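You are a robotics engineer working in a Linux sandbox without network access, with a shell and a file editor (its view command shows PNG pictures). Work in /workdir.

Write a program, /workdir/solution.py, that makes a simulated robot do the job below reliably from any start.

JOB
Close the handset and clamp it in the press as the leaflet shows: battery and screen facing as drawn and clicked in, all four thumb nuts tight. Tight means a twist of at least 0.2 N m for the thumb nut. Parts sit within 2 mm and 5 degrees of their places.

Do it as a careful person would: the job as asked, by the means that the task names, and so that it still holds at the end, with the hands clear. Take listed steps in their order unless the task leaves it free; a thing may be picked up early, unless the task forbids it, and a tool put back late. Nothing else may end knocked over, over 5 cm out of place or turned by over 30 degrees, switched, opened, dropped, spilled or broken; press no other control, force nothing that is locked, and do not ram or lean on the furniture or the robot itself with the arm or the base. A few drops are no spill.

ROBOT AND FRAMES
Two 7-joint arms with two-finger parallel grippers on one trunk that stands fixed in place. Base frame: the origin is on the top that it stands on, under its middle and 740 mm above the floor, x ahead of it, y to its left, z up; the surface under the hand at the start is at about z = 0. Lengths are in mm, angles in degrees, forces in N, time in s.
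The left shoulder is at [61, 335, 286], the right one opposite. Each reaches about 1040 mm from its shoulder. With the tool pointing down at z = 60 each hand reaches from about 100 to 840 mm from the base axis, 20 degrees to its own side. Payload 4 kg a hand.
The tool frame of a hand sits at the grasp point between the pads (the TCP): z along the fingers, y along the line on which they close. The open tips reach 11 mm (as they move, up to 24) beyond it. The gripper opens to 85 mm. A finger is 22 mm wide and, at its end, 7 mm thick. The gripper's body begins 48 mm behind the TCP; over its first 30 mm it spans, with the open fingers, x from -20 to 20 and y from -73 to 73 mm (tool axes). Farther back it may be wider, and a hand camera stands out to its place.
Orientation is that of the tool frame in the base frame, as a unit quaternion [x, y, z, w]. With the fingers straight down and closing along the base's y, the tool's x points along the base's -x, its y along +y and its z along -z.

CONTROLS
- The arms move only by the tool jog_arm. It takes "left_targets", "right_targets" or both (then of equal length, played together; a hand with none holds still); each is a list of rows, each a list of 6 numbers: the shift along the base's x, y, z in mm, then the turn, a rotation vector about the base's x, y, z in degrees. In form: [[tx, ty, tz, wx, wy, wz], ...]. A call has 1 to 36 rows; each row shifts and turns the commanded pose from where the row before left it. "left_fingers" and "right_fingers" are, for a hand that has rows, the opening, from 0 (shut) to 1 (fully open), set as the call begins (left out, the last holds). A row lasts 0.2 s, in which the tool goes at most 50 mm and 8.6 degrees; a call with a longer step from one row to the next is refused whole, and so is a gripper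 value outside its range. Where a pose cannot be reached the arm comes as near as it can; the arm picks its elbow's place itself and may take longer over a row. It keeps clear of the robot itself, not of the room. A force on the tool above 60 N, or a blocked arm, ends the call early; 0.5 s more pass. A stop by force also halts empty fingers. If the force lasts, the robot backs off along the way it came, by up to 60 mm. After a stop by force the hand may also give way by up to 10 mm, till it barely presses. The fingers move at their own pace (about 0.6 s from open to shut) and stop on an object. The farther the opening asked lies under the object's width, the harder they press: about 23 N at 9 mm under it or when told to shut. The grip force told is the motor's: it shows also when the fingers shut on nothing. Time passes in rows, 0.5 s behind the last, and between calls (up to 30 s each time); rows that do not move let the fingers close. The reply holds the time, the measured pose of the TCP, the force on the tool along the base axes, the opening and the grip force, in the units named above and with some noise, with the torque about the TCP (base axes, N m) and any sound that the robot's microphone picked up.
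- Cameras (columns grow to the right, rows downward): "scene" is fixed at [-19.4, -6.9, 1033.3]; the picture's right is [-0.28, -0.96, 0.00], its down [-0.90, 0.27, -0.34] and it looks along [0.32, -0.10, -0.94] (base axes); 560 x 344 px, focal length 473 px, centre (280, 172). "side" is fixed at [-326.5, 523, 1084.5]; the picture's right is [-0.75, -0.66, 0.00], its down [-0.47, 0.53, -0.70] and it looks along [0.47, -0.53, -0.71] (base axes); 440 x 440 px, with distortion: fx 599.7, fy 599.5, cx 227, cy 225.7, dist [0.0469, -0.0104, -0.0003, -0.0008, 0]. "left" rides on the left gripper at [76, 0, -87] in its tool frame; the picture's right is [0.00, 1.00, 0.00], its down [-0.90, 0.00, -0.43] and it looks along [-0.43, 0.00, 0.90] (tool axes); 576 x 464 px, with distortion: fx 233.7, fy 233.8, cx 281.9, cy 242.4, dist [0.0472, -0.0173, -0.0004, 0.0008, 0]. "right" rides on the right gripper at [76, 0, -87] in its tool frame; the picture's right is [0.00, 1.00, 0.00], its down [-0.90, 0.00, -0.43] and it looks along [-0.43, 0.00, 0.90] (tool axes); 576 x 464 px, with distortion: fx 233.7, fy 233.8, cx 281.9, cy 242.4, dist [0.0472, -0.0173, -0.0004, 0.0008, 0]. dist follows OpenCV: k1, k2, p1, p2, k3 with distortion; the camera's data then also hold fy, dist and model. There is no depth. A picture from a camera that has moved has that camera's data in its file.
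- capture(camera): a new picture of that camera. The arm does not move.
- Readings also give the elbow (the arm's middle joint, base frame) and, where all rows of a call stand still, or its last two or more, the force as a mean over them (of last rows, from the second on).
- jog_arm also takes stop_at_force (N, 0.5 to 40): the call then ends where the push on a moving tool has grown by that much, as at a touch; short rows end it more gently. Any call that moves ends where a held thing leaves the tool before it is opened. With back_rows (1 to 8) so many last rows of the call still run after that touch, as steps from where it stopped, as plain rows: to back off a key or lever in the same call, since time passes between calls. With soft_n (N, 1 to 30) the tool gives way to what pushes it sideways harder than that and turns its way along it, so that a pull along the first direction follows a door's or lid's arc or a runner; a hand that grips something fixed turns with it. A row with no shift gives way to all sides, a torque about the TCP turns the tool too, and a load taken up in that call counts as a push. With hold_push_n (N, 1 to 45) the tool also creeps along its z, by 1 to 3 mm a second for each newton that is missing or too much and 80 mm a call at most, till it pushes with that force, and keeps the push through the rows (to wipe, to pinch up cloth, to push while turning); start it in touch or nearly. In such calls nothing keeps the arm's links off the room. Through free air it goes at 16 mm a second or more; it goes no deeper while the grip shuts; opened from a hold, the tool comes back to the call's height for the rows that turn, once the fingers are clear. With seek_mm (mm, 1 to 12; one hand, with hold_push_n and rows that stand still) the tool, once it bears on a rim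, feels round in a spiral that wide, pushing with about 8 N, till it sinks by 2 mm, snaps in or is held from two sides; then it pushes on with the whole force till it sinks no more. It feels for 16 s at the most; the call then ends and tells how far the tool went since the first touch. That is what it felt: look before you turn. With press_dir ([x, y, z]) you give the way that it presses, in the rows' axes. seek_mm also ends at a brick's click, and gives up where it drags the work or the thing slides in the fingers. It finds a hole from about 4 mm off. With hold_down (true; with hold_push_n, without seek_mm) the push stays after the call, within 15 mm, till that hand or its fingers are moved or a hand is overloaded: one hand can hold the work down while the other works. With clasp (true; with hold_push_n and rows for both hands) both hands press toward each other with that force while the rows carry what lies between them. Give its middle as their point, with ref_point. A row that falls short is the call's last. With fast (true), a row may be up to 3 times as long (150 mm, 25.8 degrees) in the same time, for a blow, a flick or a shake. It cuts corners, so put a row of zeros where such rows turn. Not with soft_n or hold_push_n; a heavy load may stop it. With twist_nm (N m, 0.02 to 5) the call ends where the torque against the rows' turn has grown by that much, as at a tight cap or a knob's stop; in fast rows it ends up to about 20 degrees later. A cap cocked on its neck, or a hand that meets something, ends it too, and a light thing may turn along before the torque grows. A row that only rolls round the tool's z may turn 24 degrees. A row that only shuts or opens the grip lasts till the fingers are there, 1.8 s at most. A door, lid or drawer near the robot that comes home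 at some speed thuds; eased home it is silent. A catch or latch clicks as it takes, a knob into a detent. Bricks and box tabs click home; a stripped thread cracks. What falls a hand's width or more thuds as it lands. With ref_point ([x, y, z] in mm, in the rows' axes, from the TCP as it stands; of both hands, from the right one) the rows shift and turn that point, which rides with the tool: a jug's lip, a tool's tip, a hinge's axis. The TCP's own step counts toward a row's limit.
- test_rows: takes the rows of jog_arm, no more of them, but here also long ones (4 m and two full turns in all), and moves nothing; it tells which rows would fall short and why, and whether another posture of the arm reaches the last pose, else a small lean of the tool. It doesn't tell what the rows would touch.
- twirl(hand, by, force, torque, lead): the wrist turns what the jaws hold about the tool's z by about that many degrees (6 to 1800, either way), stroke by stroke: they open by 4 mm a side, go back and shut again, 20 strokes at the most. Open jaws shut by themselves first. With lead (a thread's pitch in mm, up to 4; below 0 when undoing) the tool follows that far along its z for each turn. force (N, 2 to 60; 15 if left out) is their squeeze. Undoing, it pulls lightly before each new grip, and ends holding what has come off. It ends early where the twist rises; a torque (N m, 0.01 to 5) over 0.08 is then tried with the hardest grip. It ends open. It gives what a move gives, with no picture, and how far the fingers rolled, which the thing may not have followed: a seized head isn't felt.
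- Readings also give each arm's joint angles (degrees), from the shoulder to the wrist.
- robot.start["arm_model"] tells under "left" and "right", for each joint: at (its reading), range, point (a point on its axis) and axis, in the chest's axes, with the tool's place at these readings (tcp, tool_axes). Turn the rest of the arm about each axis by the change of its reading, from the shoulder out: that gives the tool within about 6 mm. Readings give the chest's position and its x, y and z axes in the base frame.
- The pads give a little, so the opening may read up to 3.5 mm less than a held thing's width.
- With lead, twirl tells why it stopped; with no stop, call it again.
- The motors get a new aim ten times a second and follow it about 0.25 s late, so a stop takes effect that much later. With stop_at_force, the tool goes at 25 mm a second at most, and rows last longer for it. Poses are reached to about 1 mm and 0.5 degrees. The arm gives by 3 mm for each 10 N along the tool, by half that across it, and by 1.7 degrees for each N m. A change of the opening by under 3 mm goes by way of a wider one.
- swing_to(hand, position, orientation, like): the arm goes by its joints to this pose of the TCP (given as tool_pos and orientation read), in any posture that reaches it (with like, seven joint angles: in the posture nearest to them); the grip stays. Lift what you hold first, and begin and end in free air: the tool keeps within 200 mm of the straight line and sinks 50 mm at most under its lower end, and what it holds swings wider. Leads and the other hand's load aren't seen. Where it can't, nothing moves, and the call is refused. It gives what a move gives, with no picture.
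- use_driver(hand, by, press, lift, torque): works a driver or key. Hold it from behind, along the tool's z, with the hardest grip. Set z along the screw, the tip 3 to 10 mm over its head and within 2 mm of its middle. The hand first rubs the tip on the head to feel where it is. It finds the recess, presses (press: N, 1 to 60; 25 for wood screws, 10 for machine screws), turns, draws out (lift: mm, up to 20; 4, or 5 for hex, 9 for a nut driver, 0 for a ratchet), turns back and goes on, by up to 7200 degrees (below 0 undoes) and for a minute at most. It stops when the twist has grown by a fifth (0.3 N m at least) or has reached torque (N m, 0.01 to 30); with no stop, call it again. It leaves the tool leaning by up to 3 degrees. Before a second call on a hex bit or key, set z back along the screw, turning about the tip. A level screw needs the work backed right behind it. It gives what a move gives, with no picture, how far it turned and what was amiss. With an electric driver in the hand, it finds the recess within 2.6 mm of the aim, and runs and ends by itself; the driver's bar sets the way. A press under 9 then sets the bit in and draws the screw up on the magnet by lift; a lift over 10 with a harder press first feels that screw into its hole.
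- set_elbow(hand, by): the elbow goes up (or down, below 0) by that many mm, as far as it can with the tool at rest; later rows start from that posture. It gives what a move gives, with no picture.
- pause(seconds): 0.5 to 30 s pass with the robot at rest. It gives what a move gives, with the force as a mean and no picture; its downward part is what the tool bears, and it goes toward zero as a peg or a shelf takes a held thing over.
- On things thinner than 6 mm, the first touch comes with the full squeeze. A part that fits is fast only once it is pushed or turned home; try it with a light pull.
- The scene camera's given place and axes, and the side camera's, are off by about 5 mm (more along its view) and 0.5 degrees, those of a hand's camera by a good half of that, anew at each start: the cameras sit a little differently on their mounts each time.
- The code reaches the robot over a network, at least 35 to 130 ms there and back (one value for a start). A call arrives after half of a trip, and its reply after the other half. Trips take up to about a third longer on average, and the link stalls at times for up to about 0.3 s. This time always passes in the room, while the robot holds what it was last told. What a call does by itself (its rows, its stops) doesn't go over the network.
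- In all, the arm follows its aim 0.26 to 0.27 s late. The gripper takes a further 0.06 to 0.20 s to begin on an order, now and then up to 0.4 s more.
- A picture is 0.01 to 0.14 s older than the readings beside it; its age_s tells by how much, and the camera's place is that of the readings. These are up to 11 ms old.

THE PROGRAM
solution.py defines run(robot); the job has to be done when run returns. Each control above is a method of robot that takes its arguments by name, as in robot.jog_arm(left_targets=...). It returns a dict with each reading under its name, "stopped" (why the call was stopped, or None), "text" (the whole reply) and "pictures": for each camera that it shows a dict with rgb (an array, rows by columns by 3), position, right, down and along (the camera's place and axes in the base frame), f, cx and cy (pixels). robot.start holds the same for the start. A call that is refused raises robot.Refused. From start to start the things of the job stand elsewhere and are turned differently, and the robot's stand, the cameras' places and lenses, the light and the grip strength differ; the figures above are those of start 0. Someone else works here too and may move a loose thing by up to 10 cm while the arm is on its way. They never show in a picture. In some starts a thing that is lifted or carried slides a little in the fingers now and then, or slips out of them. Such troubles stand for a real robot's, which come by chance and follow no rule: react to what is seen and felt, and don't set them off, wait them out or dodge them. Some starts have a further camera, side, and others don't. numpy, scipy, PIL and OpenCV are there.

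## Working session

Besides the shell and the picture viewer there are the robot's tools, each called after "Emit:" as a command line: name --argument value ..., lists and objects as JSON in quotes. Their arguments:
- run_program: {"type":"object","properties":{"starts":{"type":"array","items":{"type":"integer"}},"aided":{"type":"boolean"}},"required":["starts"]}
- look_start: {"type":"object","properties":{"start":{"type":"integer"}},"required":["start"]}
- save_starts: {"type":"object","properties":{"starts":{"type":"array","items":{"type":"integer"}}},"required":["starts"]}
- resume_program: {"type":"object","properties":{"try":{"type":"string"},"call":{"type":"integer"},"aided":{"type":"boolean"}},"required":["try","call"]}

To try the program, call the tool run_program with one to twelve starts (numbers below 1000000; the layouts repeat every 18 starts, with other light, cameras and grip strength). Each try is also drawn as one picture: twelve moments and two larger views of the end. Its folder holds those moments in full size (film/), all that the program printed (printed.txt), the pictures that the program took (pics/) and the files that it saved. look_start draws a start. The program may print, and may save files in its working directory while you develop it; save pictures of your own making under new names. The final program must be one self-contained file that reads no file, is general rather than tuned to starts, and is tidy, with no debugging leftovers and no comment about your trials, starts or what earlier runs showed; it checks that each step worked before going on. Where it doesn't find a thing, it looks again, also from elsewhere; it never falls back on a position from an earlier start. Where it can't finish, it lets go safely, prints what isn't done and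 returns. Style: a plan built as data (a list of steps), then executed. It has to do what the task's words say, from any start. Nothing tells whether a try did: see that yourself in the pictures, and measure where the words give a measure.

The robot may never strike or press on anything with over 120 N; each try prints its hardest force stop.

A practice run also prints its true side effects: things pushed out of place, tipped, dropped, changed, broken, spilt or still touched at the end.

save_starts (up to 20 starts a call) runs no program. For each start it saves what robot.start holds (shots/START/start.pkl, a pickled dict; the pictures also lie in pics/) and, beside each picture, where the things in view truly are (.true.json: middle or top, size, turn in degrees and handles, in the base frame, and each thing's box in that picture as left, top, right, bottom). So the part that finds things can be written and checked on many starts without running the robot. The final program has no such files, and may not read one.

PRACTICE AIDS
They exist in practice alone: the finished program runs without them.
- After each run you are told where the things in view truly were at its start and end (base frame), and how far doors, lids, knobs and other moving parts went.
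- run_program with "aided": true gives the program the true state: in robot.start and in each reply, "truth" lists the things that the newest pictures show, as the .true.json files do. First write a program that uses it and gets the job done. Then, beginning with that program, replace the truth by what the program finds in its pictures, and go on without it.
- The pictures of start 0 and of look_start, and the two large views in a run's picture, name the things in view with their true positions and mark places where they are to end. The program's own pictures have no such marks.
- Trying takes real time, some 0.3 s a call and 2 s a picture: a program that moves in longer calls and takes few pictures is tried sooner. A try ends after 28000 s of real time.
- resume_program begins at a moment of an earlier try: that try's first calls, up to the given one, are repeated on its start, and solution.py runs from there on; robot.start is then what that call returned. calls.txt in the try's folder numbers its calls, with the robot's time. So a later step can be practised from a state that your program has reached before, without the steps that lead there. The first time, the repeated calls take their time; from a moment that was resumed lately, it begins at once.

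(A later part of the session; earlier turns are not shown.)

```bash
cd /workdir/dev; cat a_core.py
```

```text
"""Close the handset and clamp it in the screen press, in the leaflet's order.

The right hand does the work and finds everything with its own camera. Lengths are in mm
and angles in degrees. A pose is a 4x4 matrix; a part's pose lies in its middle, with x
along its length and z along its height.
"""
import contextlib
import functools
import heapq
import itertools
from collections.abc import Callable
from dataclasses import dataclass, field

import cv2
import numpy as np
from scipy import fft
from scipy.spatial.transform import Rotation


class Setback(Exception):
    """A step did not go as meant. It may be tried again after a fresh look."""


# ---------------------------------------------------------------- geometry

UP = np.array([0.0, 0.0, 1.0])


def frame(shift=(0, 0, 0), turn=(0, 0, 0)):
    """The pose with this position and this rotation vector."""
    pose = np.eye(4)
    pose[:3, :3] = cv2.Rodrigues(np.radians(np.array(turn, float)))[0]
    pose[:3, 3] = shift
    return pose


def spin(angle):
    return frame(turn=(0, 0, angle))


FLIP = frame(turn=(180, 0, 0))


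def pointing(point, heading, lean=0):
    """The tool pointing down, its camera toward the heading; a lean lowers the camera."""
    return frame(point) @ spin(heading) @ frame(turn=(0, lean, 0)) @ FLIP


def raised(pose, height):
    return frame((0, 0, height)) @ pose


def backed(pose, distance):
    """The tool drawn back along its fingers."""
    return pose @ frame((0, 0, -distance))


def moved(pose, step):
    """The pose shifted, and turned about its own origin, along the outer axes."""
    result = frame(pose[:3, 3] + step[:3], step[3:])
    result[:3, :3] = result[:3, :3] @ pose[:3, :3]
    return result


def step_to(start, goal):
    """The shift and the turn that lead from one pose to another."""
    turn = cv2.Rodrigues(goal[:3, :3] @ start[:3, :3].T)[0].ravel()
    return np.r_[goal[:3, 3] - start[:3, 3], np.degrees(turn)]


def apply(pose, points):
    return np.asarray(points, float) @ pose[:3, :3].T + pose[:3, 3]


def inverse(pose):
    return np.linalg.inv(pose)


def norm(vectors):
    return np.linalg.norm(vectors, axis=-1)


def wrap(angle):
    return (angle + 180) % 360 - 180


def azimuth(vector):
    return np.degrees(np.arctan2(vector[1], vector[0]))


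def slope(pose):
    """The angle between the pose's z axis and the vertical, up or down."""
    return np.degrees(np.arccos(min(1.0, abs(pose[2, 2]))))


def tipping(axis):
    """The shortest turn that takes the vertical into this axis."""
    side = np.cross(UP, axis)
    return side / max(norm(side), 1e-9) * np.degrees(np.arctan2(norm(side), axis[2]))


def lattice(*axes):
    return np.stack(np.meshgrid(*axes, indexing="ij"), -1).reshape(-1, len(axes))


def ring(radius, height, pitch=45):
    angles = np.radians(range(0, 360, pitch))
    return np.c_[radius * np.cos(angles), radius * np.sin(angles), 0 * angles + height]


@dataclass
class Solid:
    """An upright prism with rounded corners, to be kept clear of."""
    pose: np.ndarray
    size: tuple
    corner: float = 0

    def distance(self, points):
        beyond = abs(apply(inverse(self.pose), points)) - np.array(self.size) / 2
        flat = beyond[..., :2] + self.corner
        side = norm(np.maximum(flat, 0)) + np.minimum(flat.max(-1), 0) - self.corner
        both = np.stack([side, beyond[..., 2]], -1)
        return norm(np.maximum(both, 0)) + np.minimum(both.max(-1), 0)


def column(point, diameter, height):
    return Solid(frame((point[0], point[1], height / 2)), (diameter, diameter, height), diameter / 2)


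# ---------------------------------------------------------------- the robot

TRUNK = [column((0, 0), 96, 60), column((0, 0), 36, 2000), Solid(frame((0, 0, 96)), (142, 54, 20))]
HOVER = 48              # the hand waits and looks this far from where it grips or lets go
WRIST = 310             # from the tool point back to the wrist's bend
HAND_BALLS = np.array(  # x, y, z, radius: camera, its bracket, the box opposite, the wrist
    [(76, 0, -87, 21), (52, 0, -106, 16), (-45, 0, -82, 24), (-45, 0, -103, 24),
     (58, 22, -187, 36), (58, -22, -187, 36), (0, 0, -105, 38)]
    + [(0, 0, z, 46) for z in range(-140, -341, -25)], float)


def tip_depth(gap):
    """How far the fingertips reach beyond the tool point."""
    return float(np.interp(gap, [0, 20, 33, 45, 59, 70, 85], [24, 24.2, 23.3, 21.7, 19.2, 16.4, 11.1]))


def finger_blocks(gap, count=2):
    """The fingers' links as clouds of points in the tool frame."""
    half, tip = gap / 2, tip_depth(gap)
    sections = np.array([  # z, half width, inner and outer y
        (tip, 11, half, half + 7), (tip - 12, 11, half, half + 8), (tip - 36, 12, half, half + 15),
        (tip - 43, 20, half - 1, half + 22), (tip - 53, 20, half - 3, half + 32),
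        (-88, 20, 0, 48 + 0.6 * half)])
    along, across, out = lattice(*[np.linspace(0, 1, count)] * 3).T
    blocks = []
    for side, (first, last) in itertools.product((1, -1), zip(sections, sections[1:])):
        z, width, inner, outer = (first + along[:, None] * (last - first)).T
        blocks.append(np.c_[(2 * across - 1) * width, side * (inner + out * (outer - inner)), z])
    return blocks


def hand_balls(gap, load=()):
    """The hand, with the points of what it holds, as balls in the tool frame."""
    points = np.concatenate(finger_blocks(gap, 3) + [np.reshape(load, (-1, 3))])
    return np.r_[np.c_[points, np.zeros(len(points))], HAND_BALLS]


def clearance(poses, balls, solids):
    """The least distance from the hand at these poses to the solids, or from its body to the table."""
    points = np.array([apply(pose, balls[:, :3]) for pose in poses])
    low, high = points.min((0, 1)) - 70, points.max((0, 1)) + 70
    least = min(25.0, (points[..., 2] - balls[:, 3])[:, balls[:, 3] > 0].min() - 5)
    for solid in solids:
        if norm(np.clip(solid.pose[:3, 3], low, high) - solid.pose[:3, 3]) < norm(solid.size) / 2:
            least = min(least, (solid.distance(points) - balls[:, 3]).min())
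    return least


class Chain:
    """The kinematics of one arm, in its posture with the elbow up."""

    def __init__(self, start, side):
        model = start["arm_model"][side]
        chest = frame(start["chest position"])
        chest[:3, :3] = np.transpose(start["chest axes"])
        self.home, self.limits = np.array(model["at"]), np.array(model["range"])
        self.points, self.axes = apply(chest, model["point"]), np.array(model["axis"]) @ chest[:3, :3].T
        self.tool = frame(model["tcp"])
        self.tool[:3, :3] = np.transpose(model["tool_axes"])
        self.tool = chest @ self.tool
        self.shoulder = np.r_[self.points[0, :2], self.points[1, 2]]

    def forward(self, joints):
        """The tool's pose, and how it moves with each joint."""
        pose, points, axes = np.eye(4), [], []
        for point, axis, angle in zip(self.points, self.axes, joints - self.home):
            points.append(apply(pose, point))
            axes.append(pose[:3, :3] @ axis)
            pose = pose @ frame(point, axis * angle) @ frame(-point)
        pose = pose @ self.tool
        return pose, np.c_[np.radians(np.cross(axes, pose[:3, 3] - points)), axes].T

    def wrist(self, pose):
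        """From the shoulder to the wrist."""
        return pose[:3, 3] - WRIST * pose[:3, 2] - self.shoulder

    def twist(self, pose):
        """How far the hand is turned from having its camera on the side away from the shoulder."""
        upright = frame(turn=-tipping(-pose[:3, 2])) @ pose
        return wrap(azimuth(upright[:3, 0]) - azimuth(self.wrist(pose)))

    def strain(self, pose):
        """A cost for twisting the hand and for swinging the arm far round."""
        return abs(self.twist(pose)) / 25 + max(0, abs(azimuth(self.wrist(pose))) - 60) / 5

    def solve(self, pose):
        """The joint angles for this pose, or None if they would come close to a limit."""
        if not 240 < norm(self.wrist(pose)) < 725:
            return None
        side = self.axes[0, 2]
        joints = np.array([side * azimuth(self.wrist(pose)), 20, 0, 115, 0, 45, side * self.twist(pose)])
        free, weights = [0, 1, 3, 4, 5, 6], np.array([1, 1, 1, 5, 5, 5])
        for _ in range(25):
            reached, rates = self.forward(joints)
            error = weights * step_to(reached, pose)
            if abs(error).max() < 0.3:
                margin = np.minimum(wrap(joints) - self.limits[:, 0], self.limits[:, 1] - wrap(joints))
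                return wrap(joints) if (margin > [10, 5, 0, 1.5, 10, 5, 20]).all() else None
            rates = weights[:, None] * rates[:, free]
            change = np.linalg.solve(rates.T @ rates + 0.03 * np.eye(6), rates.T @ error)
            joints[free] += change * min(1, 25 / abs(change).max())
        return None

    def path(self, start, goal, level, roll=0):
        """Poses from start to goal, crossing at this height or above, clear of the shoulder.

        The last joint's angle at the start, roll, tells which way round the hand is twisted.
        """
        ends = [np.r_[pose[:2, 3], max(pose[2, 3], level), tipping(-pose[:3, 2]), near + wrap(self.twist(pose) - near)]
                for pose, near in ((start, roll), (goal, 0))]
        sweep = azimuth(self.wrist(goal)) - azimuth(self.wrist(start))
        change = ends[1] - ends[0]
        count = max(norm(change[:3]) / 38, np.hypot(norm(change[3:6]), change[6] + sweep) / 8)
        nearest = min(275, norm(self.wrist(start)), norm(self.wrist(goal)))
        poses = []
        for state in np.linspace(*ends, int(count) + 2):
            pose = frame(state[:3], state[3:6])
            wrist = self.wrist(pose @ FLIP)
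            needed = np.sqrt(max(nearest ** 2 - wrist[2] ** 2, 0))
            pose[:2, 3] += wrist[:2] * max(needed / norm(wrist[:2]) - 1, 0)
            poses.append(pose @ spin(state[6] + azimuth(wrist)) @ FLIP)
        return poses + [goal]

    def paths(self, start, goal, roll):
        """Ways from start to goal: ever higher ones, then such that go round the shoulder."""
        levels = (0, 85, 110, 150, 210, 280)
        for level in levels:
            yield self.path(start, goal, level, roll)
        bearings = np.linspace(*[azimuth(self.wrist(pose)) for pose in (start, goal)], 5)
        for (radius, chosen), level in itertools.product(((280, [2]), (215, [1, 2, 3, 4]), (215, range(5))), levels[2:]):
            stops = [pointing((*self.shoulder[:2], level), bearings[k]) @ frame((radius, 0, 0)) for k in chosen]
            legs = zip([start] + stops, stops + [goal])
            yield [pose for leg in legs for pose in self.path(*leg, level, roll if leg[0] is start else 0)]


def subdivided(start, poses, stride=40, twist=8.4):
    """The way through the poses, cut into steps no longer than a row's."""
    result = []
    for pose in poses:
        step = step_to(start, pose)
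        count = int(np.ceil(max(norm(step[:3]) / stride, norm(step[3:]) / twist) - 0.01))
        result += [moved(start, step * (k + 1) / count) for k in range(count)]
        start = result[-1] if result else start
    return result


class Arm:
    """One arm. Every move is reckoned from the measured pose."""

    def __init__(self, robot, side):
        self.robot, self.side, self.reply = robot, side, robot.start
        self.chain = Chain(robot.start, side)
        self.snapped = False

    def call(self, control, **arguments):
        try:
            self.reply = getattr(self.robot, control)(**arguments)
        except self.robot.Refused as refusal:
            raise Setback(f"{control} was refused: {refusal}") from refusal
        self.snapped |= "snap" in self.reply["text"].partition("heard:")[2].split("\n")[0]
        if "left the tool" in (self.reply["stopped"] or ""):
            raise Setback("the part slipped out of the fingers")
        return self.reply["stopped"]

    def read(self, name):
        return np.array(self.reply[f"{self.side}_{name}"], float)

    @property
    def pose(self):
        pose = frame(self.read("tool_pos"))
        pose[:3, :3] = Rotation.from_quat(self.read("orientation")).as_matrix()
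        return pose

    @property
    def gap(self):
        return float(self.read("finger_gap"))

    def jog(self, rows, gap=None, **options):
        """Run the rows. Returns why they were stopped, if they were."""
        if gap is not None:
            options[f"{self.side}_fingers"] = float(np.clip(gap / 85, 0, 1))
        rows = np.reshape(rows, (-1, 6)).round(3).tolist() or [[0.0] * 6]
        for first in range(0, len(rows), 36):
            if self.call("jog_arm", **{f"{self.side}_targets": rows[first:first + 36]}, **options):
                break
        return self.reply["stopped"]

    def follow(self, poses, gap=None, stride=40, **options):
        poses = [self.pose] + subdivided(self.pose, poses, stride)
        return self.jog([step_to(*pair) for pair in zip(poses, poses[1:])], gap, **options)

    def move(self, *poses, gap=None, stride=40):
        """Go through free air."""
        stopped = self.follow(poses, gap, stride)
        miss = norm(step_to(self.pose, poses[-1])[:3])
        if stopped or miss > 8:
            raise Setback(f"a move ended {miss:.0f} mm short: {stopped or 'out of reach'}")

    def settle(self, pose):
        """Take out what friction leaves of a move's error."""
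        for _ in range(6):
            error = step_to(self.pose, pose)
            if norm(error[:2]) > 0.55 or abs(error[2]) > 0.7 or norm(error[3:]) > 0.5:
                self.jog([error])

    def touch(self, pose, force, stride=5):
        """Go slowly toward the pose until something pushes back. Returns the way left."""
        start = self.pose
        way = step_to(start, pose)[:3]
        self.follow([pose], stride=stride, stop_at_force=force)
        return step_to(self.pose, pose)[:3] @ way / norm(way)

    def fingers(self, gap):
        self.jog([], gap)

    def swing(self, pose):
        """Go to the pose by the joints, ending with the elbow up."""
        quaternion = Rotation.from_matrix(pose[:3, :3]).as_quat()
        joints = self.chain.solve(pose)
        if joints is None or self.call("swing_to", hand=self.side, position=pose[:3, 3].tolist(),
                                       orientation=quaternion.tolist(), like=joints.tolist()):
            raise Setback("the arm could not swing to its place")

    def way(self, goal, solids, gap=None, load=()):
        """The lowest way to the goal that is clear of the solids, or None."""
        start, balls = self.pose, hand_balls(max(self.gap, gap or 0), load)
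        wanted = min(10, clearance([start, goal], balls, solids) - 1)
        best, most = None, min(wanted, 2) - 0.01
        for path in self.chain.paths(start, goal, self.read("joint angles")[6]):
            room = clearance(subdivided(start, path, 15), balls, solids)
            if room > most:
                best, most = path, room
            if room >= wanted:
                break
        return best

    def travel(self, goal, solids, gap=None, load=()):
        path = self.way(goal, solids, gap, load)
        if path is None:
            raise Setback("there is no clear way for the hand")
        self.move(*path, gap=gap)
        if abs(self.read("joint angles")[2]) > 35:
            self.call("set_elbow", hand=self.side, by=300)
```

```bash
cd /workdir/dev; cat b_parts.py
```

```text
# ---------------------------------------------------------------- the parts

@dataclass(frozen=True)
class Shape:
    name: str
    size: tuple             # length, width, height
    corner: float           # radius of the outline's corners
    tips: float = 0.3       # height of the fingertips above its underside, when held
    bore: float = 0         # diameter of the hole, for the round parts
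    hub: float = 0          # height of the narrow foot that it stands on
    period: int = 360       # turned by this angle it fits its place just as well
    count: int = 1

    @property
    def width(self):
        """Its width between the fingers."""
        return KNOB.size[1] if self is PLATE else self.size[1]

    @property
    def ends(self):
        """The ways up in which it fits its place."""
        return [np.eye(4), FLIP] if self is SLEEVE else [np.eye(4)]


BASE = Shape("press base", (160, 128, 16), 9)
BLUE_PAD = Shape("blue pad", (124, 59, 4), 8, period=180)
HANDSET = Shape("open handset", (124, 59, 7), 8, tips=1)
BATTERY = Shape("battery", (80, 33, 4), 1)
SCREEN = Shape("screen", (124, 59, 4), 8)
RED_PAD = Shape("red pad", (124, 59, 5), 8, period=180)
SLEEVE = Shape("sleeve", (14, 14, 19), 7, tips=6, bore=6.5, period=15, count=4)
PLATE = Shape("clear plate", (144, 118, 8), 8, tips=21, period=180)
KNOB = Shape("knob", (28, 28, 16), 14)
NUT = Shape("thumb nut", (25.5, 25.5, 15), 12.75, tips=4, bore=6, hub=5, period=15, count=4)

LEANS = np.array([0, 2.5, -2.5, 5, -5, 9, -9, 14, -14, 20, -20, 27, -27, 35, -35, 45, -45])
KNOB_ON_PLATE = frame((0, 0, 22))
STUDS = [(52, 48), (-52, -48), (-52, 48), (52, -48)]    # on the base, in crosswise order
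STUD_TOP, GUIDE_TOP = 34, 16.5                          # above the base's top face
PITCH = 1.0                                             # of the studs' thread
NEIGHBOURS = [                                          # the leaflet, the tray and the cloth, in the base's frame
    (frame((168, 0, -8), (0, 30, 0)) @ frame((50, 0, 150)), (100, 1200, 310)),
    (frame((5, -535, 7)), (180, 350, 30)),
    (frame((-180, -540, 14)), (150, 280, 44))]


@dataclass(eq=False)
class Part:
    shape: Shape
    pose: np.ndarray
    score: float = 0
    views: list = field(default_factory=list)   # the pictures that show it at this pose

    @property
    def position(self):
        return self.pose[:3, 3]

    @property
    def bottom(self):
        return apply(self.pose, hull_points(self.shape))[:, 2].min()

    @property
    def top(self):
        return apply(self.pose, hull_points(self.shape))[:, 2].max()

    @property
    def lying(self):
        return slope(self.pose) > 60

    def solids(self):
        solids = [Solid(self.pose, self.shape.size, self.shape.corner)]
        if self.shape is PLATE:
            solids.append(Solid(self.pose @ frame((0, 0, 15)), (28, 28, 30), 14))
        if self.shape is BASE:
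            solids += [Solid(self.pose @ pose, size) for pose, size in NEIGHBOURS]
            for x, y in np.sign(STUDS):
                solids.append(Solid(self.pose @ frame((52 * x, 48 * y, 8)), (6, 6, 2 * STUD_TOP), 3))
                solids.append(Solid(self.pose @ frame((60 * x, 27.5 * y, 8)), (15, 15, 2 * GUIDE_TOP)))
        return solids


@functools.cache
def hull_points(shape):
    """Points round a part's rims."""
    half = np.array(shape.size) / 2
    if not shape.bore:
        return lattice(np.linspace(-1, 1, 9), np.linspace(-1, 1, 5), (-1, 1)) * half
    rims = [(half[0], half[2]), (half[0], shape.hub - half[2]), (shape.bore, -half[2])]
    return np.concatenate([ring(*rim, 30) for rim in rims])


def tips_above(tool, gap, level):
    """The tool's pose, raised as far as it takes to keep the fingertips above the level."""
    corners = lattice((-11, 11), (-gap / 2 - 7, gap / 2 + 7), [tip_depth(gap)])
    return raised(tool, max(0, level - apply(tool, corners)[:, 2].min()))


def grips(part, most=45):
    """Ways to take hold of a part, leaning at most so far: (cost, the tool's pose, the part)."""
    shape, floor = part.shape, part.bottom
    underside = -shape.size[2] / 2
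    headings = range(0, 360, 15) if shape.bore or shape is PLATE else (0, 180)
    for end, heading, lean in itertools.product(shape.ends, headings, LEANS[abs(LEANS) <= most]):
        grip = backed(pointing((0, 0, underside + shape.tips), heading, lean), tip_depth(shape.width))
        tool = part.pose @ end @ tips_above(grip, shape.width, underside + 0.3)
        if abs(tool[2, 1]) < 0.45 and slope(tool) < 58 and tool[2, 2] < 0:
            yield abs(lean) + slope(tool) + 150 * abs(tool[2, 1]), tips_above(tool, shape.width, floor + 0.3), part


def ranked(options, chain, balls, solids, retreat):
    """Yield the options that the arm can reach and leave untouched, cheapest first.

    An option starts with its cost and a tool pose; retreat(pose, mm) is the way out from there.
    """
    numbers = itertools.count()
    queue = [(option[0] + chain.strain(option[1]), next(numbers), False, option) for option in options]
    heapq.heapify(queue)
    while queue:
        cost, number, checked, option = heapq.heappop(queue)
        if checked:
            yield option
            continue
        poses = [retreat(option[1], distance) for distance in (0, 10, 25, HOVER)]
        if chain.solve(poses[0]) is not None and chain.solve(poses[-1]) is not None:
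            room = clearance(poses, balls, solids)
            if room > 1:
                heapq.heappush(queue, (cost + 2 * max(0, 9 - room) ** 1.5, number, True, option))
```

```bash
cd /workdir/dev; cat c_see.py
```

```text
# ---------------------------------------------------------------- pictures

class Mount:
    """How the hand's camera sits off the place that the robot gives for it."""
    error = np.eye(4)


class View:
    """A picture of the hand's camera."""

    def __init__(self, picture, tool, gap, mount, load=()):
        self.image, self.tool, self.mount = np.float32(picture["rgb"]), tool, mount
        self.given = frame(picture["position"])
        self.given[:3, :3] = np.transpose([picture["right"], picture["down"], picture["along"]])
        self.focal = np.array([picture["f"], picture.get("fy", picture["f"])])
        self.centre = np.array([picture["cx"], picture["cy"]])
        self.lens = picture.get("dist", np.zeros(5))
        self.free = np.zeros(self.image.shape[:2], np.uint8)
        self.free[4:-75, 4:-4] = 1          # the gripper's body fills the lowest rows
        for block in finger_blocks(gap) + ([load] if len(load) else []):
            cv2.fillConvexPoly(self.free, cv2.convexHull(self.project(apply(tool, block)).astype(np.int32)), 0)
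        self.free = cv2.erode(self.free, np.ones((5, 5), np.uint8))

    @property
    def camera(self):
        return self.given @ self.mount.error

    def project(self, points, camera=None):
        """The columns and rows at which these points show."""
        seen = apply(inverse(self.camera if camera is None else camera), points)
        flat = np.clip(seen[..., :2] / np.maximum(seen[..., 2:], 1), -1.6, 1.6)
        square = np.minimum((flat ** 2).sum(-1, keepdims=True), 3)
        k1, k2, p1, p2, k3 = self.lens
        radial = 1 + square * (k1 + square * (k2 + square * k3)) + 2 * (flat @ [p2, p1])[..., None]
        return (flat * radial + square * [p2, p1]) * self.focal + self.centre

    def colours(self, pixels):
        grid = np.float32(pixels).reshape(-1, *pixels.shape[-2:])
        return cv2.remap(self.image, grid, None, cv2.INTER_CUBIC).reshape(*pixels.shape[:-1], 3)

    def shows(self, pixels):
        columns, rows = np.moveaxis(np.clip(pixels, 0, np.array(self.free.shape[::-1]) - 1).astype(int), -1, 0)
        return self.free[rows, columns] > 0


@functools.cache
def outline(size, corner):
    """Points round a rectangle with rounded corners, and their outward normals."""
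    points, normals = [], []
    for quarter in range(4):
        turn = spin(90 * quarter)[:3, :3]
        ahead, aside = np.roll(size[:2], quarter) / 2 - corner
        count = int(aside / 2)
        angles = np.radians(np.r_[np.zeros(count), np.arange(7.5, 90, 15) if corner > 2 else []])
        offsets = np.r_[(np.arange(count) + 0.5) / max(count, 1) * 2 - 1, np.ones(len(angles) - count)] * aside
        outward = np.c_[np.cos(angles), np.sin(angles), 0 * angles]
        points.append((np.c_[0 * angles + ahead, offsets, 0 * angles] + corner * outward) @ turn.T)
        normals.append(outward @ turn.T)
    return np.concatenate(points), np.concatenate(normals)


@dataclass
class Looks:
    """What a part looks like."""
    levels: tuple           # the heights that its underside is likely to rest at
    least: float            # the least score at which it counts as seen
    tint: tuple             # the mix of red, green and blue in which it outshines what lies round it
    patches: list           # (colour, points); the first one sets the brightness
    inlays: tuple = ()      # (size, middle, 1 if it outshines the rest, else -1)


DARK, BLACK, WHITE, GREY = (43, 37, 31), (41, 37, 33), (183, 165, 137), (110, 98, 83)
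PAD_POINTS = lattice((-55, -20, 20, 55), (-24, 0, 24), [2])
LOOKS = {
    BASE: Looks((0,), 0.6, (1, 0, -0.6),
                [(GREY, lattice((-74, -30, 0, 30, 74), (-57, 0, 57), [8])),
                 (DARK, np.r_[lattice((-65, 65), (-27, 27), [24]), lattice((-59, 59), (-32.5, 32.5), [24])])]),
    BLUE_PAD: Looks((14, 5, 0), 0.6, (-1, 0, 1), [((46, 86, 124), PAD_POINTS)]),
    RED_PAD: Looks((14, 5, 0), 0.6, (1, -1, 0), [((138, 45, 26), PAD_POINTS)]),
    HANDSET: Looks((14, 5, 0), 0.35, (1, 0.3, -0.7),
                   [((126, 111, 91), lattice((-25, 2, 30), [18.5], [2.6])),
                    (DARK, lattice((-35, -5, 25), (-18, 0), [0])),
                    ((132, 70, 21), lattice([54], (0, 6, 12), [2])),
                    ((104, 78, 50), lattice([43], (-20, -8, 4), [-1]))],
                   [((20, 13), (-25, 18.5, 2.6), 1), ((26, 13), (2.1, 18.5, 2.6), 1), ((24, 13), (30.2, 18.5, 2.6), 1),
                    ((7.5, 21.7), (54, 6.2, 2.1), 1), ((80.6, 34), (-2.6, -7.5, -0.3), -1)]),
    BATTERY: Looks((14, 5, 0), 0.35, (0.3, 0, -1),
                   [((165, 108, 20), lattice([36], (-11, 0, 11), [2])),
                    (DARK, lattice((-36, -14, -2, 26), (-11, 0, 11), [2])),
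                    (WHITE, lattice([-26], (-10, 0, 10), [2]))],
                   [((9.4, 24.3), (-26.1, 0, 2.3), -1)]),
    SCREEN: Looks((14, 5, 0), 0.45, (0.5, 0.5, 0.5),
                  [(WHITE, lattice((-49, 49, 58), (-10, 10), [2])),
                   (DARK, lattice((-38, 0, 38), (-19, 0, 19), [2])),
                   (WHITE, lattice([53.3], (-15, 15), [2])), (GREY, lattice([-53.3], (-15, 15), [2]))],
                  [((88.7, 50.7), (0, 0, 2.5), -1)]),
    SLEEVE: Looks((0, 5), 0.28, (0.7, 0.5, 0), [(WHITE, ring(5.2, 9.5)), (DARK, ring(0.7, 9.5))]),
    NUT: Looks((0, 5), 0.25, (1, -1, 0), [((157, 29, 20), ring(8, 7.5)), (DARK, ring(0.7, 7.5))]),
    KNOB: Looks((23, 18), 0.45, (-0.5, -0.5, -0.5),
                [((125, 116, 95), ring(40, -18)), (DARK, np.r_[ring(5, 8), ring(11, 8)])]),
    PLATE: Looks((5, 0), 0.3, (-2.5, 1.6, 0.6), [(BLACK, ring(9, 30))]),
}


def edges(shape, eye):
    """The edges that a part shows to an eye in its frame: points, their directions, the ways outward."""
    points, normals = outline(shape.size, shape.corner)
    along, top, bottom = np.cross(UP, normals), shape.size[2] / 2, shape.hub - shape.size[2] / 2
    rays = (eye - points) / norm(eye)
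    facing = (rays * normals).sum(1)
    apart = facing * abs(rays[:, 2]) * (top - bottom) > 0.012 * norm(eye)
    found = []
    for side, height in ((1, top), (-1, bottom)):
        if side * (eye[2] - height) > 0:
            chosen = (facing <= 0) | apart
            found.append((points[chosen] + height * UP, along[chosen], normals[chosen]))
            if shape.bore and abs(eye[2]) > 0.4 * norm(eye):
                found.append((normals * shape.bore / 2 + side * top * UP, along, -normals))
        else:
            chosen = (facing > 0) & ((facing < 0.35) | bool(shape.bore))    # more aslant, what it rests on shows
            found.append((points[chosen] + height * UP, along[chosen], normals[chosen] + side * UP))
    if shape.corner == shape.size[0] / 2 and norm(eye[:2]) > 0.3 * norm(eye):
        reach = np.degrees(np.arccos(min(1, shape.corner / norm(eye[:2]))))
        for angle in azimuth(eye) + np.array([reach, -reach]):
            line = apply(spin(angle), lattice([shape.corner], [0], np.arange(bottom + 2, top - 1, 2.5)))
            found.append((line, 0 * line + UP, line * [1, 1, 0]))
    for size, middle, sign in LOOKS[shape].inlays:
        points, normals = outline(size, 1)
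        found.append((points + middle, np.cross(UP, normals), sign * normals))
    return [np.concatenate(each) for each in zip(*found)]


def matches(shape, pose, view, reach):
    """For the part's edge points in view: the nearby edge in the picture, its normal and its contrast."""
    points, *ways = edges(shape, apply(inverse(pose), view.camera[:3, 3]))
    pixels = view.project(apply(pose, points))
    along, outward = (view.project(apply(pose, points + 0.1 * way)) - pixels for way in ways)
    along /= np.maximum(norm(along), 1e-9)[:, None]
    across = along[:, ::-1] * [1, -1]
    across *= np.where((across * outward).sum(1, keepdims=True) < 0, -1, 1)
    steps = np.arange(-reach - 1.5, reach + 1.6, 0.5)
    lines = pixels[:, None] + steps[:, None] * across[:, None]
    profile = view.colours(lines + np.multiply.outer([-1, 0, 1], along)[:, :, None]).mean(0)
    drop = profile[:, :-2] - profile[:, 2:]
    change = np.maximum(drop @ LOOKS[shape].tint, 0.1 * norm(drop))
    before, here, after = change[:, :-2], change[:, 1:-1], change[:, 2:]
    peaks = np.where((here >= before) & (here > after), here, 0)
    places = steps[2:-2] + 0.25 * (before - after) / np.minimum(before - 2 * here + after, -1e-6)
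    best = np.arange(len(points)), (np.sqrt(peaks) * np.exp(-0.5 * (steps[2:-2] / reach) ** 2)).argmax(1)
    targets = pixels + np.clip(places[best], -reach - 1, reach + 1)[:, None] * across
    seen = view.shows(lines).all(1)
    return points[seen], targets[seen], across[seen], np.minimum(peaks[best][seen] / 6, 1)


def fit(shape, pose, views, play, reaches=(5, 3, 2, 1.5), mount_play=(0,) * 6, axes=None):
    """Move a part's pose, within its play along and about its axes, till its edges meet the pictures'.

    With mount_play the camera's mount is corrected as well. With axes the play is in that frame.
    """
    axes = pose if axes is None else axes
    spread, values, mount = np.r_[play, mount_play], np.zeros(12), views[0].mount
    free, first, inner = np.flatnonzero(spread), mount.error, inverse(axes) @ pose

    def state(values):
        return axes @ frame(values[:3], values[3:6]) @ inner, first @ frame(values[6:9], values[9:])

    def misses(values):
        at, error = state(values)
        return np.concatenate([((view.project(apply(at, points), view.given @ error) - targets) * across).sum(1)
                               for view, (points, targets, across, _) in zip(views, found)])

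    for reach in reaches:
        found = [matches(shape, state(values)[0], view, reach) for view in views]
        contrast, miss = np.concatenate([each[3] for each in found]), misses(values)
        rates = np.array([misses(values + 0.01 * np.eye(12)[k]) - miss for k in free]).T * 100
        change = np.zeros(len(free))
        for scale in (reach, reach / 2, reach / 4, reach / 4):
            weights = contrast ** 2 / (1 + ((miss + rates @ change) / scale) ** 2) ** 2
            change = -np.linalg.solve(rates.T * weights @ rates + np.diag(spread[free] ** -2.0),
                                      rates.T * weights @ miss + values[free] / spread[free] ** 2)
        values[free] += change
        mount.error = state(values)[1]
    return state(values)[0]


def support(shape, pose, view, share=0.6):
    """The share of the part's edges that the picture bears out; zero if too few of them are in view."""
    points, targets, _, contrast = matches(shape, pose, view, 1.5)
    if len(points) < share * len(edges(shape, apply(inverse(pose), view.camera[:3, 3]))[0]):
        return 0.0
    return np.mean(contrast * np.exp(-(norm(view.project(apply(pose, points)) - targets) / 1.2) ** 2))


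def likeness(shape, pose, view):
    """How well the picture's colours agree with the part's, from 0 to 1, however bright the light."""
    eye = apply(inverse(pose), view.camera[:3, 3])
    openness = np.clip(eye[2] / norm(eye) / 0.6, -1, 1) if shape.bore else 1
    gain, scores = None, []
    for colour, points in LOOKS[shape].patches[:None if abs(openness) == 1 else 1]:
        pixels = view.project(apply(pose, points * [1, 1, openness]))
        if view.shows(pixels).any():
            wanted = np.log(np.add(colour, 40))
            errors = np.log(np.maximum(view.colours(pixels[view.shows(pixels)]), 0) + 40) - wanted
            light, hue = errors.mean(1), errors.std(1) / (0.08 + 0.45 * wanted.std())
            gain = np.clip(np.median(light), -0.35, 0.35) if gain is None else gain
            if colour is DARK:
                light, hue = np.maximum(light, gain), hue / 4
            scores.append(np.exp(-((light - gain) / 0.55) ** 2 - hue ** 2).mean())
    return np.sqrt(np.mean(scores) * min(scores)) if scores else 0.0


def proposals(shape, rest, view, count):
    """The poses, turned and shifted from a way of resting, at which a part's outline fits best."""
    cell, eye = min(3, shape.size[1] / 13), view.camera[:3, 3]
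    cells = fft.next_fast_len(int(2.2 * eye[2] / cell))
    span, top = (np.arange(cells) - cells / 2) * cell, apply(rest, hull_points(shape))[:, 2].max()
    ground = lattice(eye[0] + span, eye[1] + span, [top]).reshape(cells, cells, 3)
    pixels = view.project(ground)
    along_x, along_y = np.gradient(cv2.GaussianBlur(view.colours(pixels) @ np.float32(LOOKS[shape].tint), (0, 0), 0.8))
    spectrum = fft.fft2((along_x + 1j * along_y) * view.shows(pixels) / (np.hypot(along_x, along_y) + 4))
    points, _, outward = edges(shape, apply(inverse(rest), 1e4 * UP))
    yaws = range(0, 360, 6 if shape.corner < shape.size[0] / 2 else 20 if slope(rest) > 1 else 360)
    scores = []
    for yaw in yaws:
        turn, pattern = (spin(yaw) @ rest)[:2, :3], np.zeros_like(spectrum)
        np.add.at(pattern, tuple(np.rint(turn @ points.T / cell).astype(int)), -outward @ turn.T @ [1, 1j])
        scores.append(fft.ifft2(spectrum * fft.fft2(pattern).conj()).real / len(points))
    best = np.max(scores, 0)
    peaks = np.argwhere((best == cv2.dilate(best, np.ones((7, 7)))) & (best > 0.12))
    peaks = sorted(map(tuple, peaks), key=lambda peak: -best[peak])[:count]
    return [frame(ground[peak] * [1, 1, 0]) @ spin(yaws[np.argmax([score[peak] for score in scores])]) @ rest
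            for peak in peaks]


def score(shape, pose, view):
    return support(shape, pose, view) * likeness(shape, pose, view)


def facing(shape, pose, view):
    """The pose, or the pose turned end for end if that looks more like the picture."""
    return max((pose, pose @ spin(180)), key=lambda each: score(shape, each, view))


def measure(shape, pose, views, levels):
    """The part that lies near this pose, as the pictures that show it place it.

    It stands flat on one of the levels, unless a pose of its own fits clearly better.
    """
    views = [view for view in views if norm(view.camera[:2, 3] - pose[:2, 3]) < 1.3 * view.camera[2, 3]
             and support(shape, pose, view) > 0]
    if not views:
        return Part(shape, pose)
    nearest = max(views, key=lambda view: score(shape, pose, view))
    ray, turn = pose[:3, 3] - nearest.camera[:3, 3], 0 if shape.bore else 5
    upright = moved(pose, np.r_[0, 0, 0, -tipping(pose[:3, 2])])
    tried = [(0, fit(shape, frame(ray * (level + shape.size[2] / 2 - pose[2, 3]) / ray[2]) @ upright, views,
                     (3, 3, 0, 0, 0, turn), (4, 2.5, 1.5))) for level in levels if slope(pose) < 60]
    tried.append((0.1, fit(shape, pose, views, (3, 3, 3, 15, 15, turn), (4, 3, 3, 2, 2, 1.5))))
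    supports = [np.array([support(shape, each, view) for view in views]) for _, each in tried]
    choice = np.argmax([np.mean(each ** 2) ** 0.5 - doubt for each, (doubt, _) in zip(supports, tried)])
    pose = tried[choice][1]
    scores = supports[choice] * [likeness(shape, pose, view) for view in views]
    best = np.sqrt(np.sort(np.r_[scores, 0.6 * scores.max() * (len(views) < 3)])[-2:].prod())
    return Part(shape, pose, best, [view for view, each in zip(views, scores) if each > 0.4 * best])


def find(shape, views, wanted, chance, levels):
    """Up to so many parts of a shape. chance(point) tells how likely one is to lie there, from 0 to 1."""
    if shape is PLATE:
        knobs = find(KNOB, views, wanted, chance, np.add(levels, 18))
        return [plate_at(knob, levels) for knob in knobs]
    rests = [frame((0, 0, level + shape.size[2] / 2)) for level in levels[::2]]
    if shape is SLEEVE:
        rests.append(frame((0, 0, levels[0] + 7), (0, 90, 0)))
    found, parts = [], []
    for rest, view in itertools.product(rests, views):
        for pose in proposals(shape, rest, view, 16 if shape.bore else 4):
            if chance(pose[:3, 3]):
                pose = facing(shape, fit(shape, pose, [view], (5, 5, 0, 0, 0, 5), (4, 2)), view)
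                if score(shape, pose, view) > 0.15 and not any(
                        view in part.views and norm(pose[:2, 3] - part.position[:2]) < 4
                        and abs(slope(pose) - slope(part.pose)) < 45 for part in found):
                    found.append(measure(shape, pose, views, levels))
    for part in found:
        part.score *= chance(part.position) * (0.55 if part.lying else 1)   # any bright strip looks like a lying sleeve
    for part in sorted(found, key=lambda part: min(slope(part.pose), 40) / 2000 - part.score):
        if part.score > LOOKS[shape].least and part.bottom > -2 and all(
                norm(part.position - other.position) > 0.9 * shape.size[1] for other in parts):
            parts.append(part)
    return parts[:wanted]


def base_in(view):
    """The pose of the press's base, or None if it doesn't show. The camera's mount may still be off."""
    rest = frame((0, 0, BASE.size[2] / 2))
    for pose in proposals(BASE, rest, view, 4):
        pose = fit(BASE, pose, [view], (5, 5, 6, 3, 3, 5), (4, 4, 3, 2, 1.5))
        if score(BASE, pose, view) > LOOKS[BASE].least:
            return frame(pose[:3, 3] * [1, 1, 0]) @ spin(wrap(2 * azimuth(pose[:3, 0])) / 2) @ rest
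    return None


def plate_at(knob, levels):
    """The clear plate under its knob."""
    poses = [knob.pose @ inverse(KNOB_ON_PLATE) @ spin(yaw) for yaw in range(0, 180, 2)]
    best = max(poses, key=lambda pose: sum(support(PLATE, pose, view) for view in knob.views))
    return measure(PLATE, best, knob.views, levels)
```

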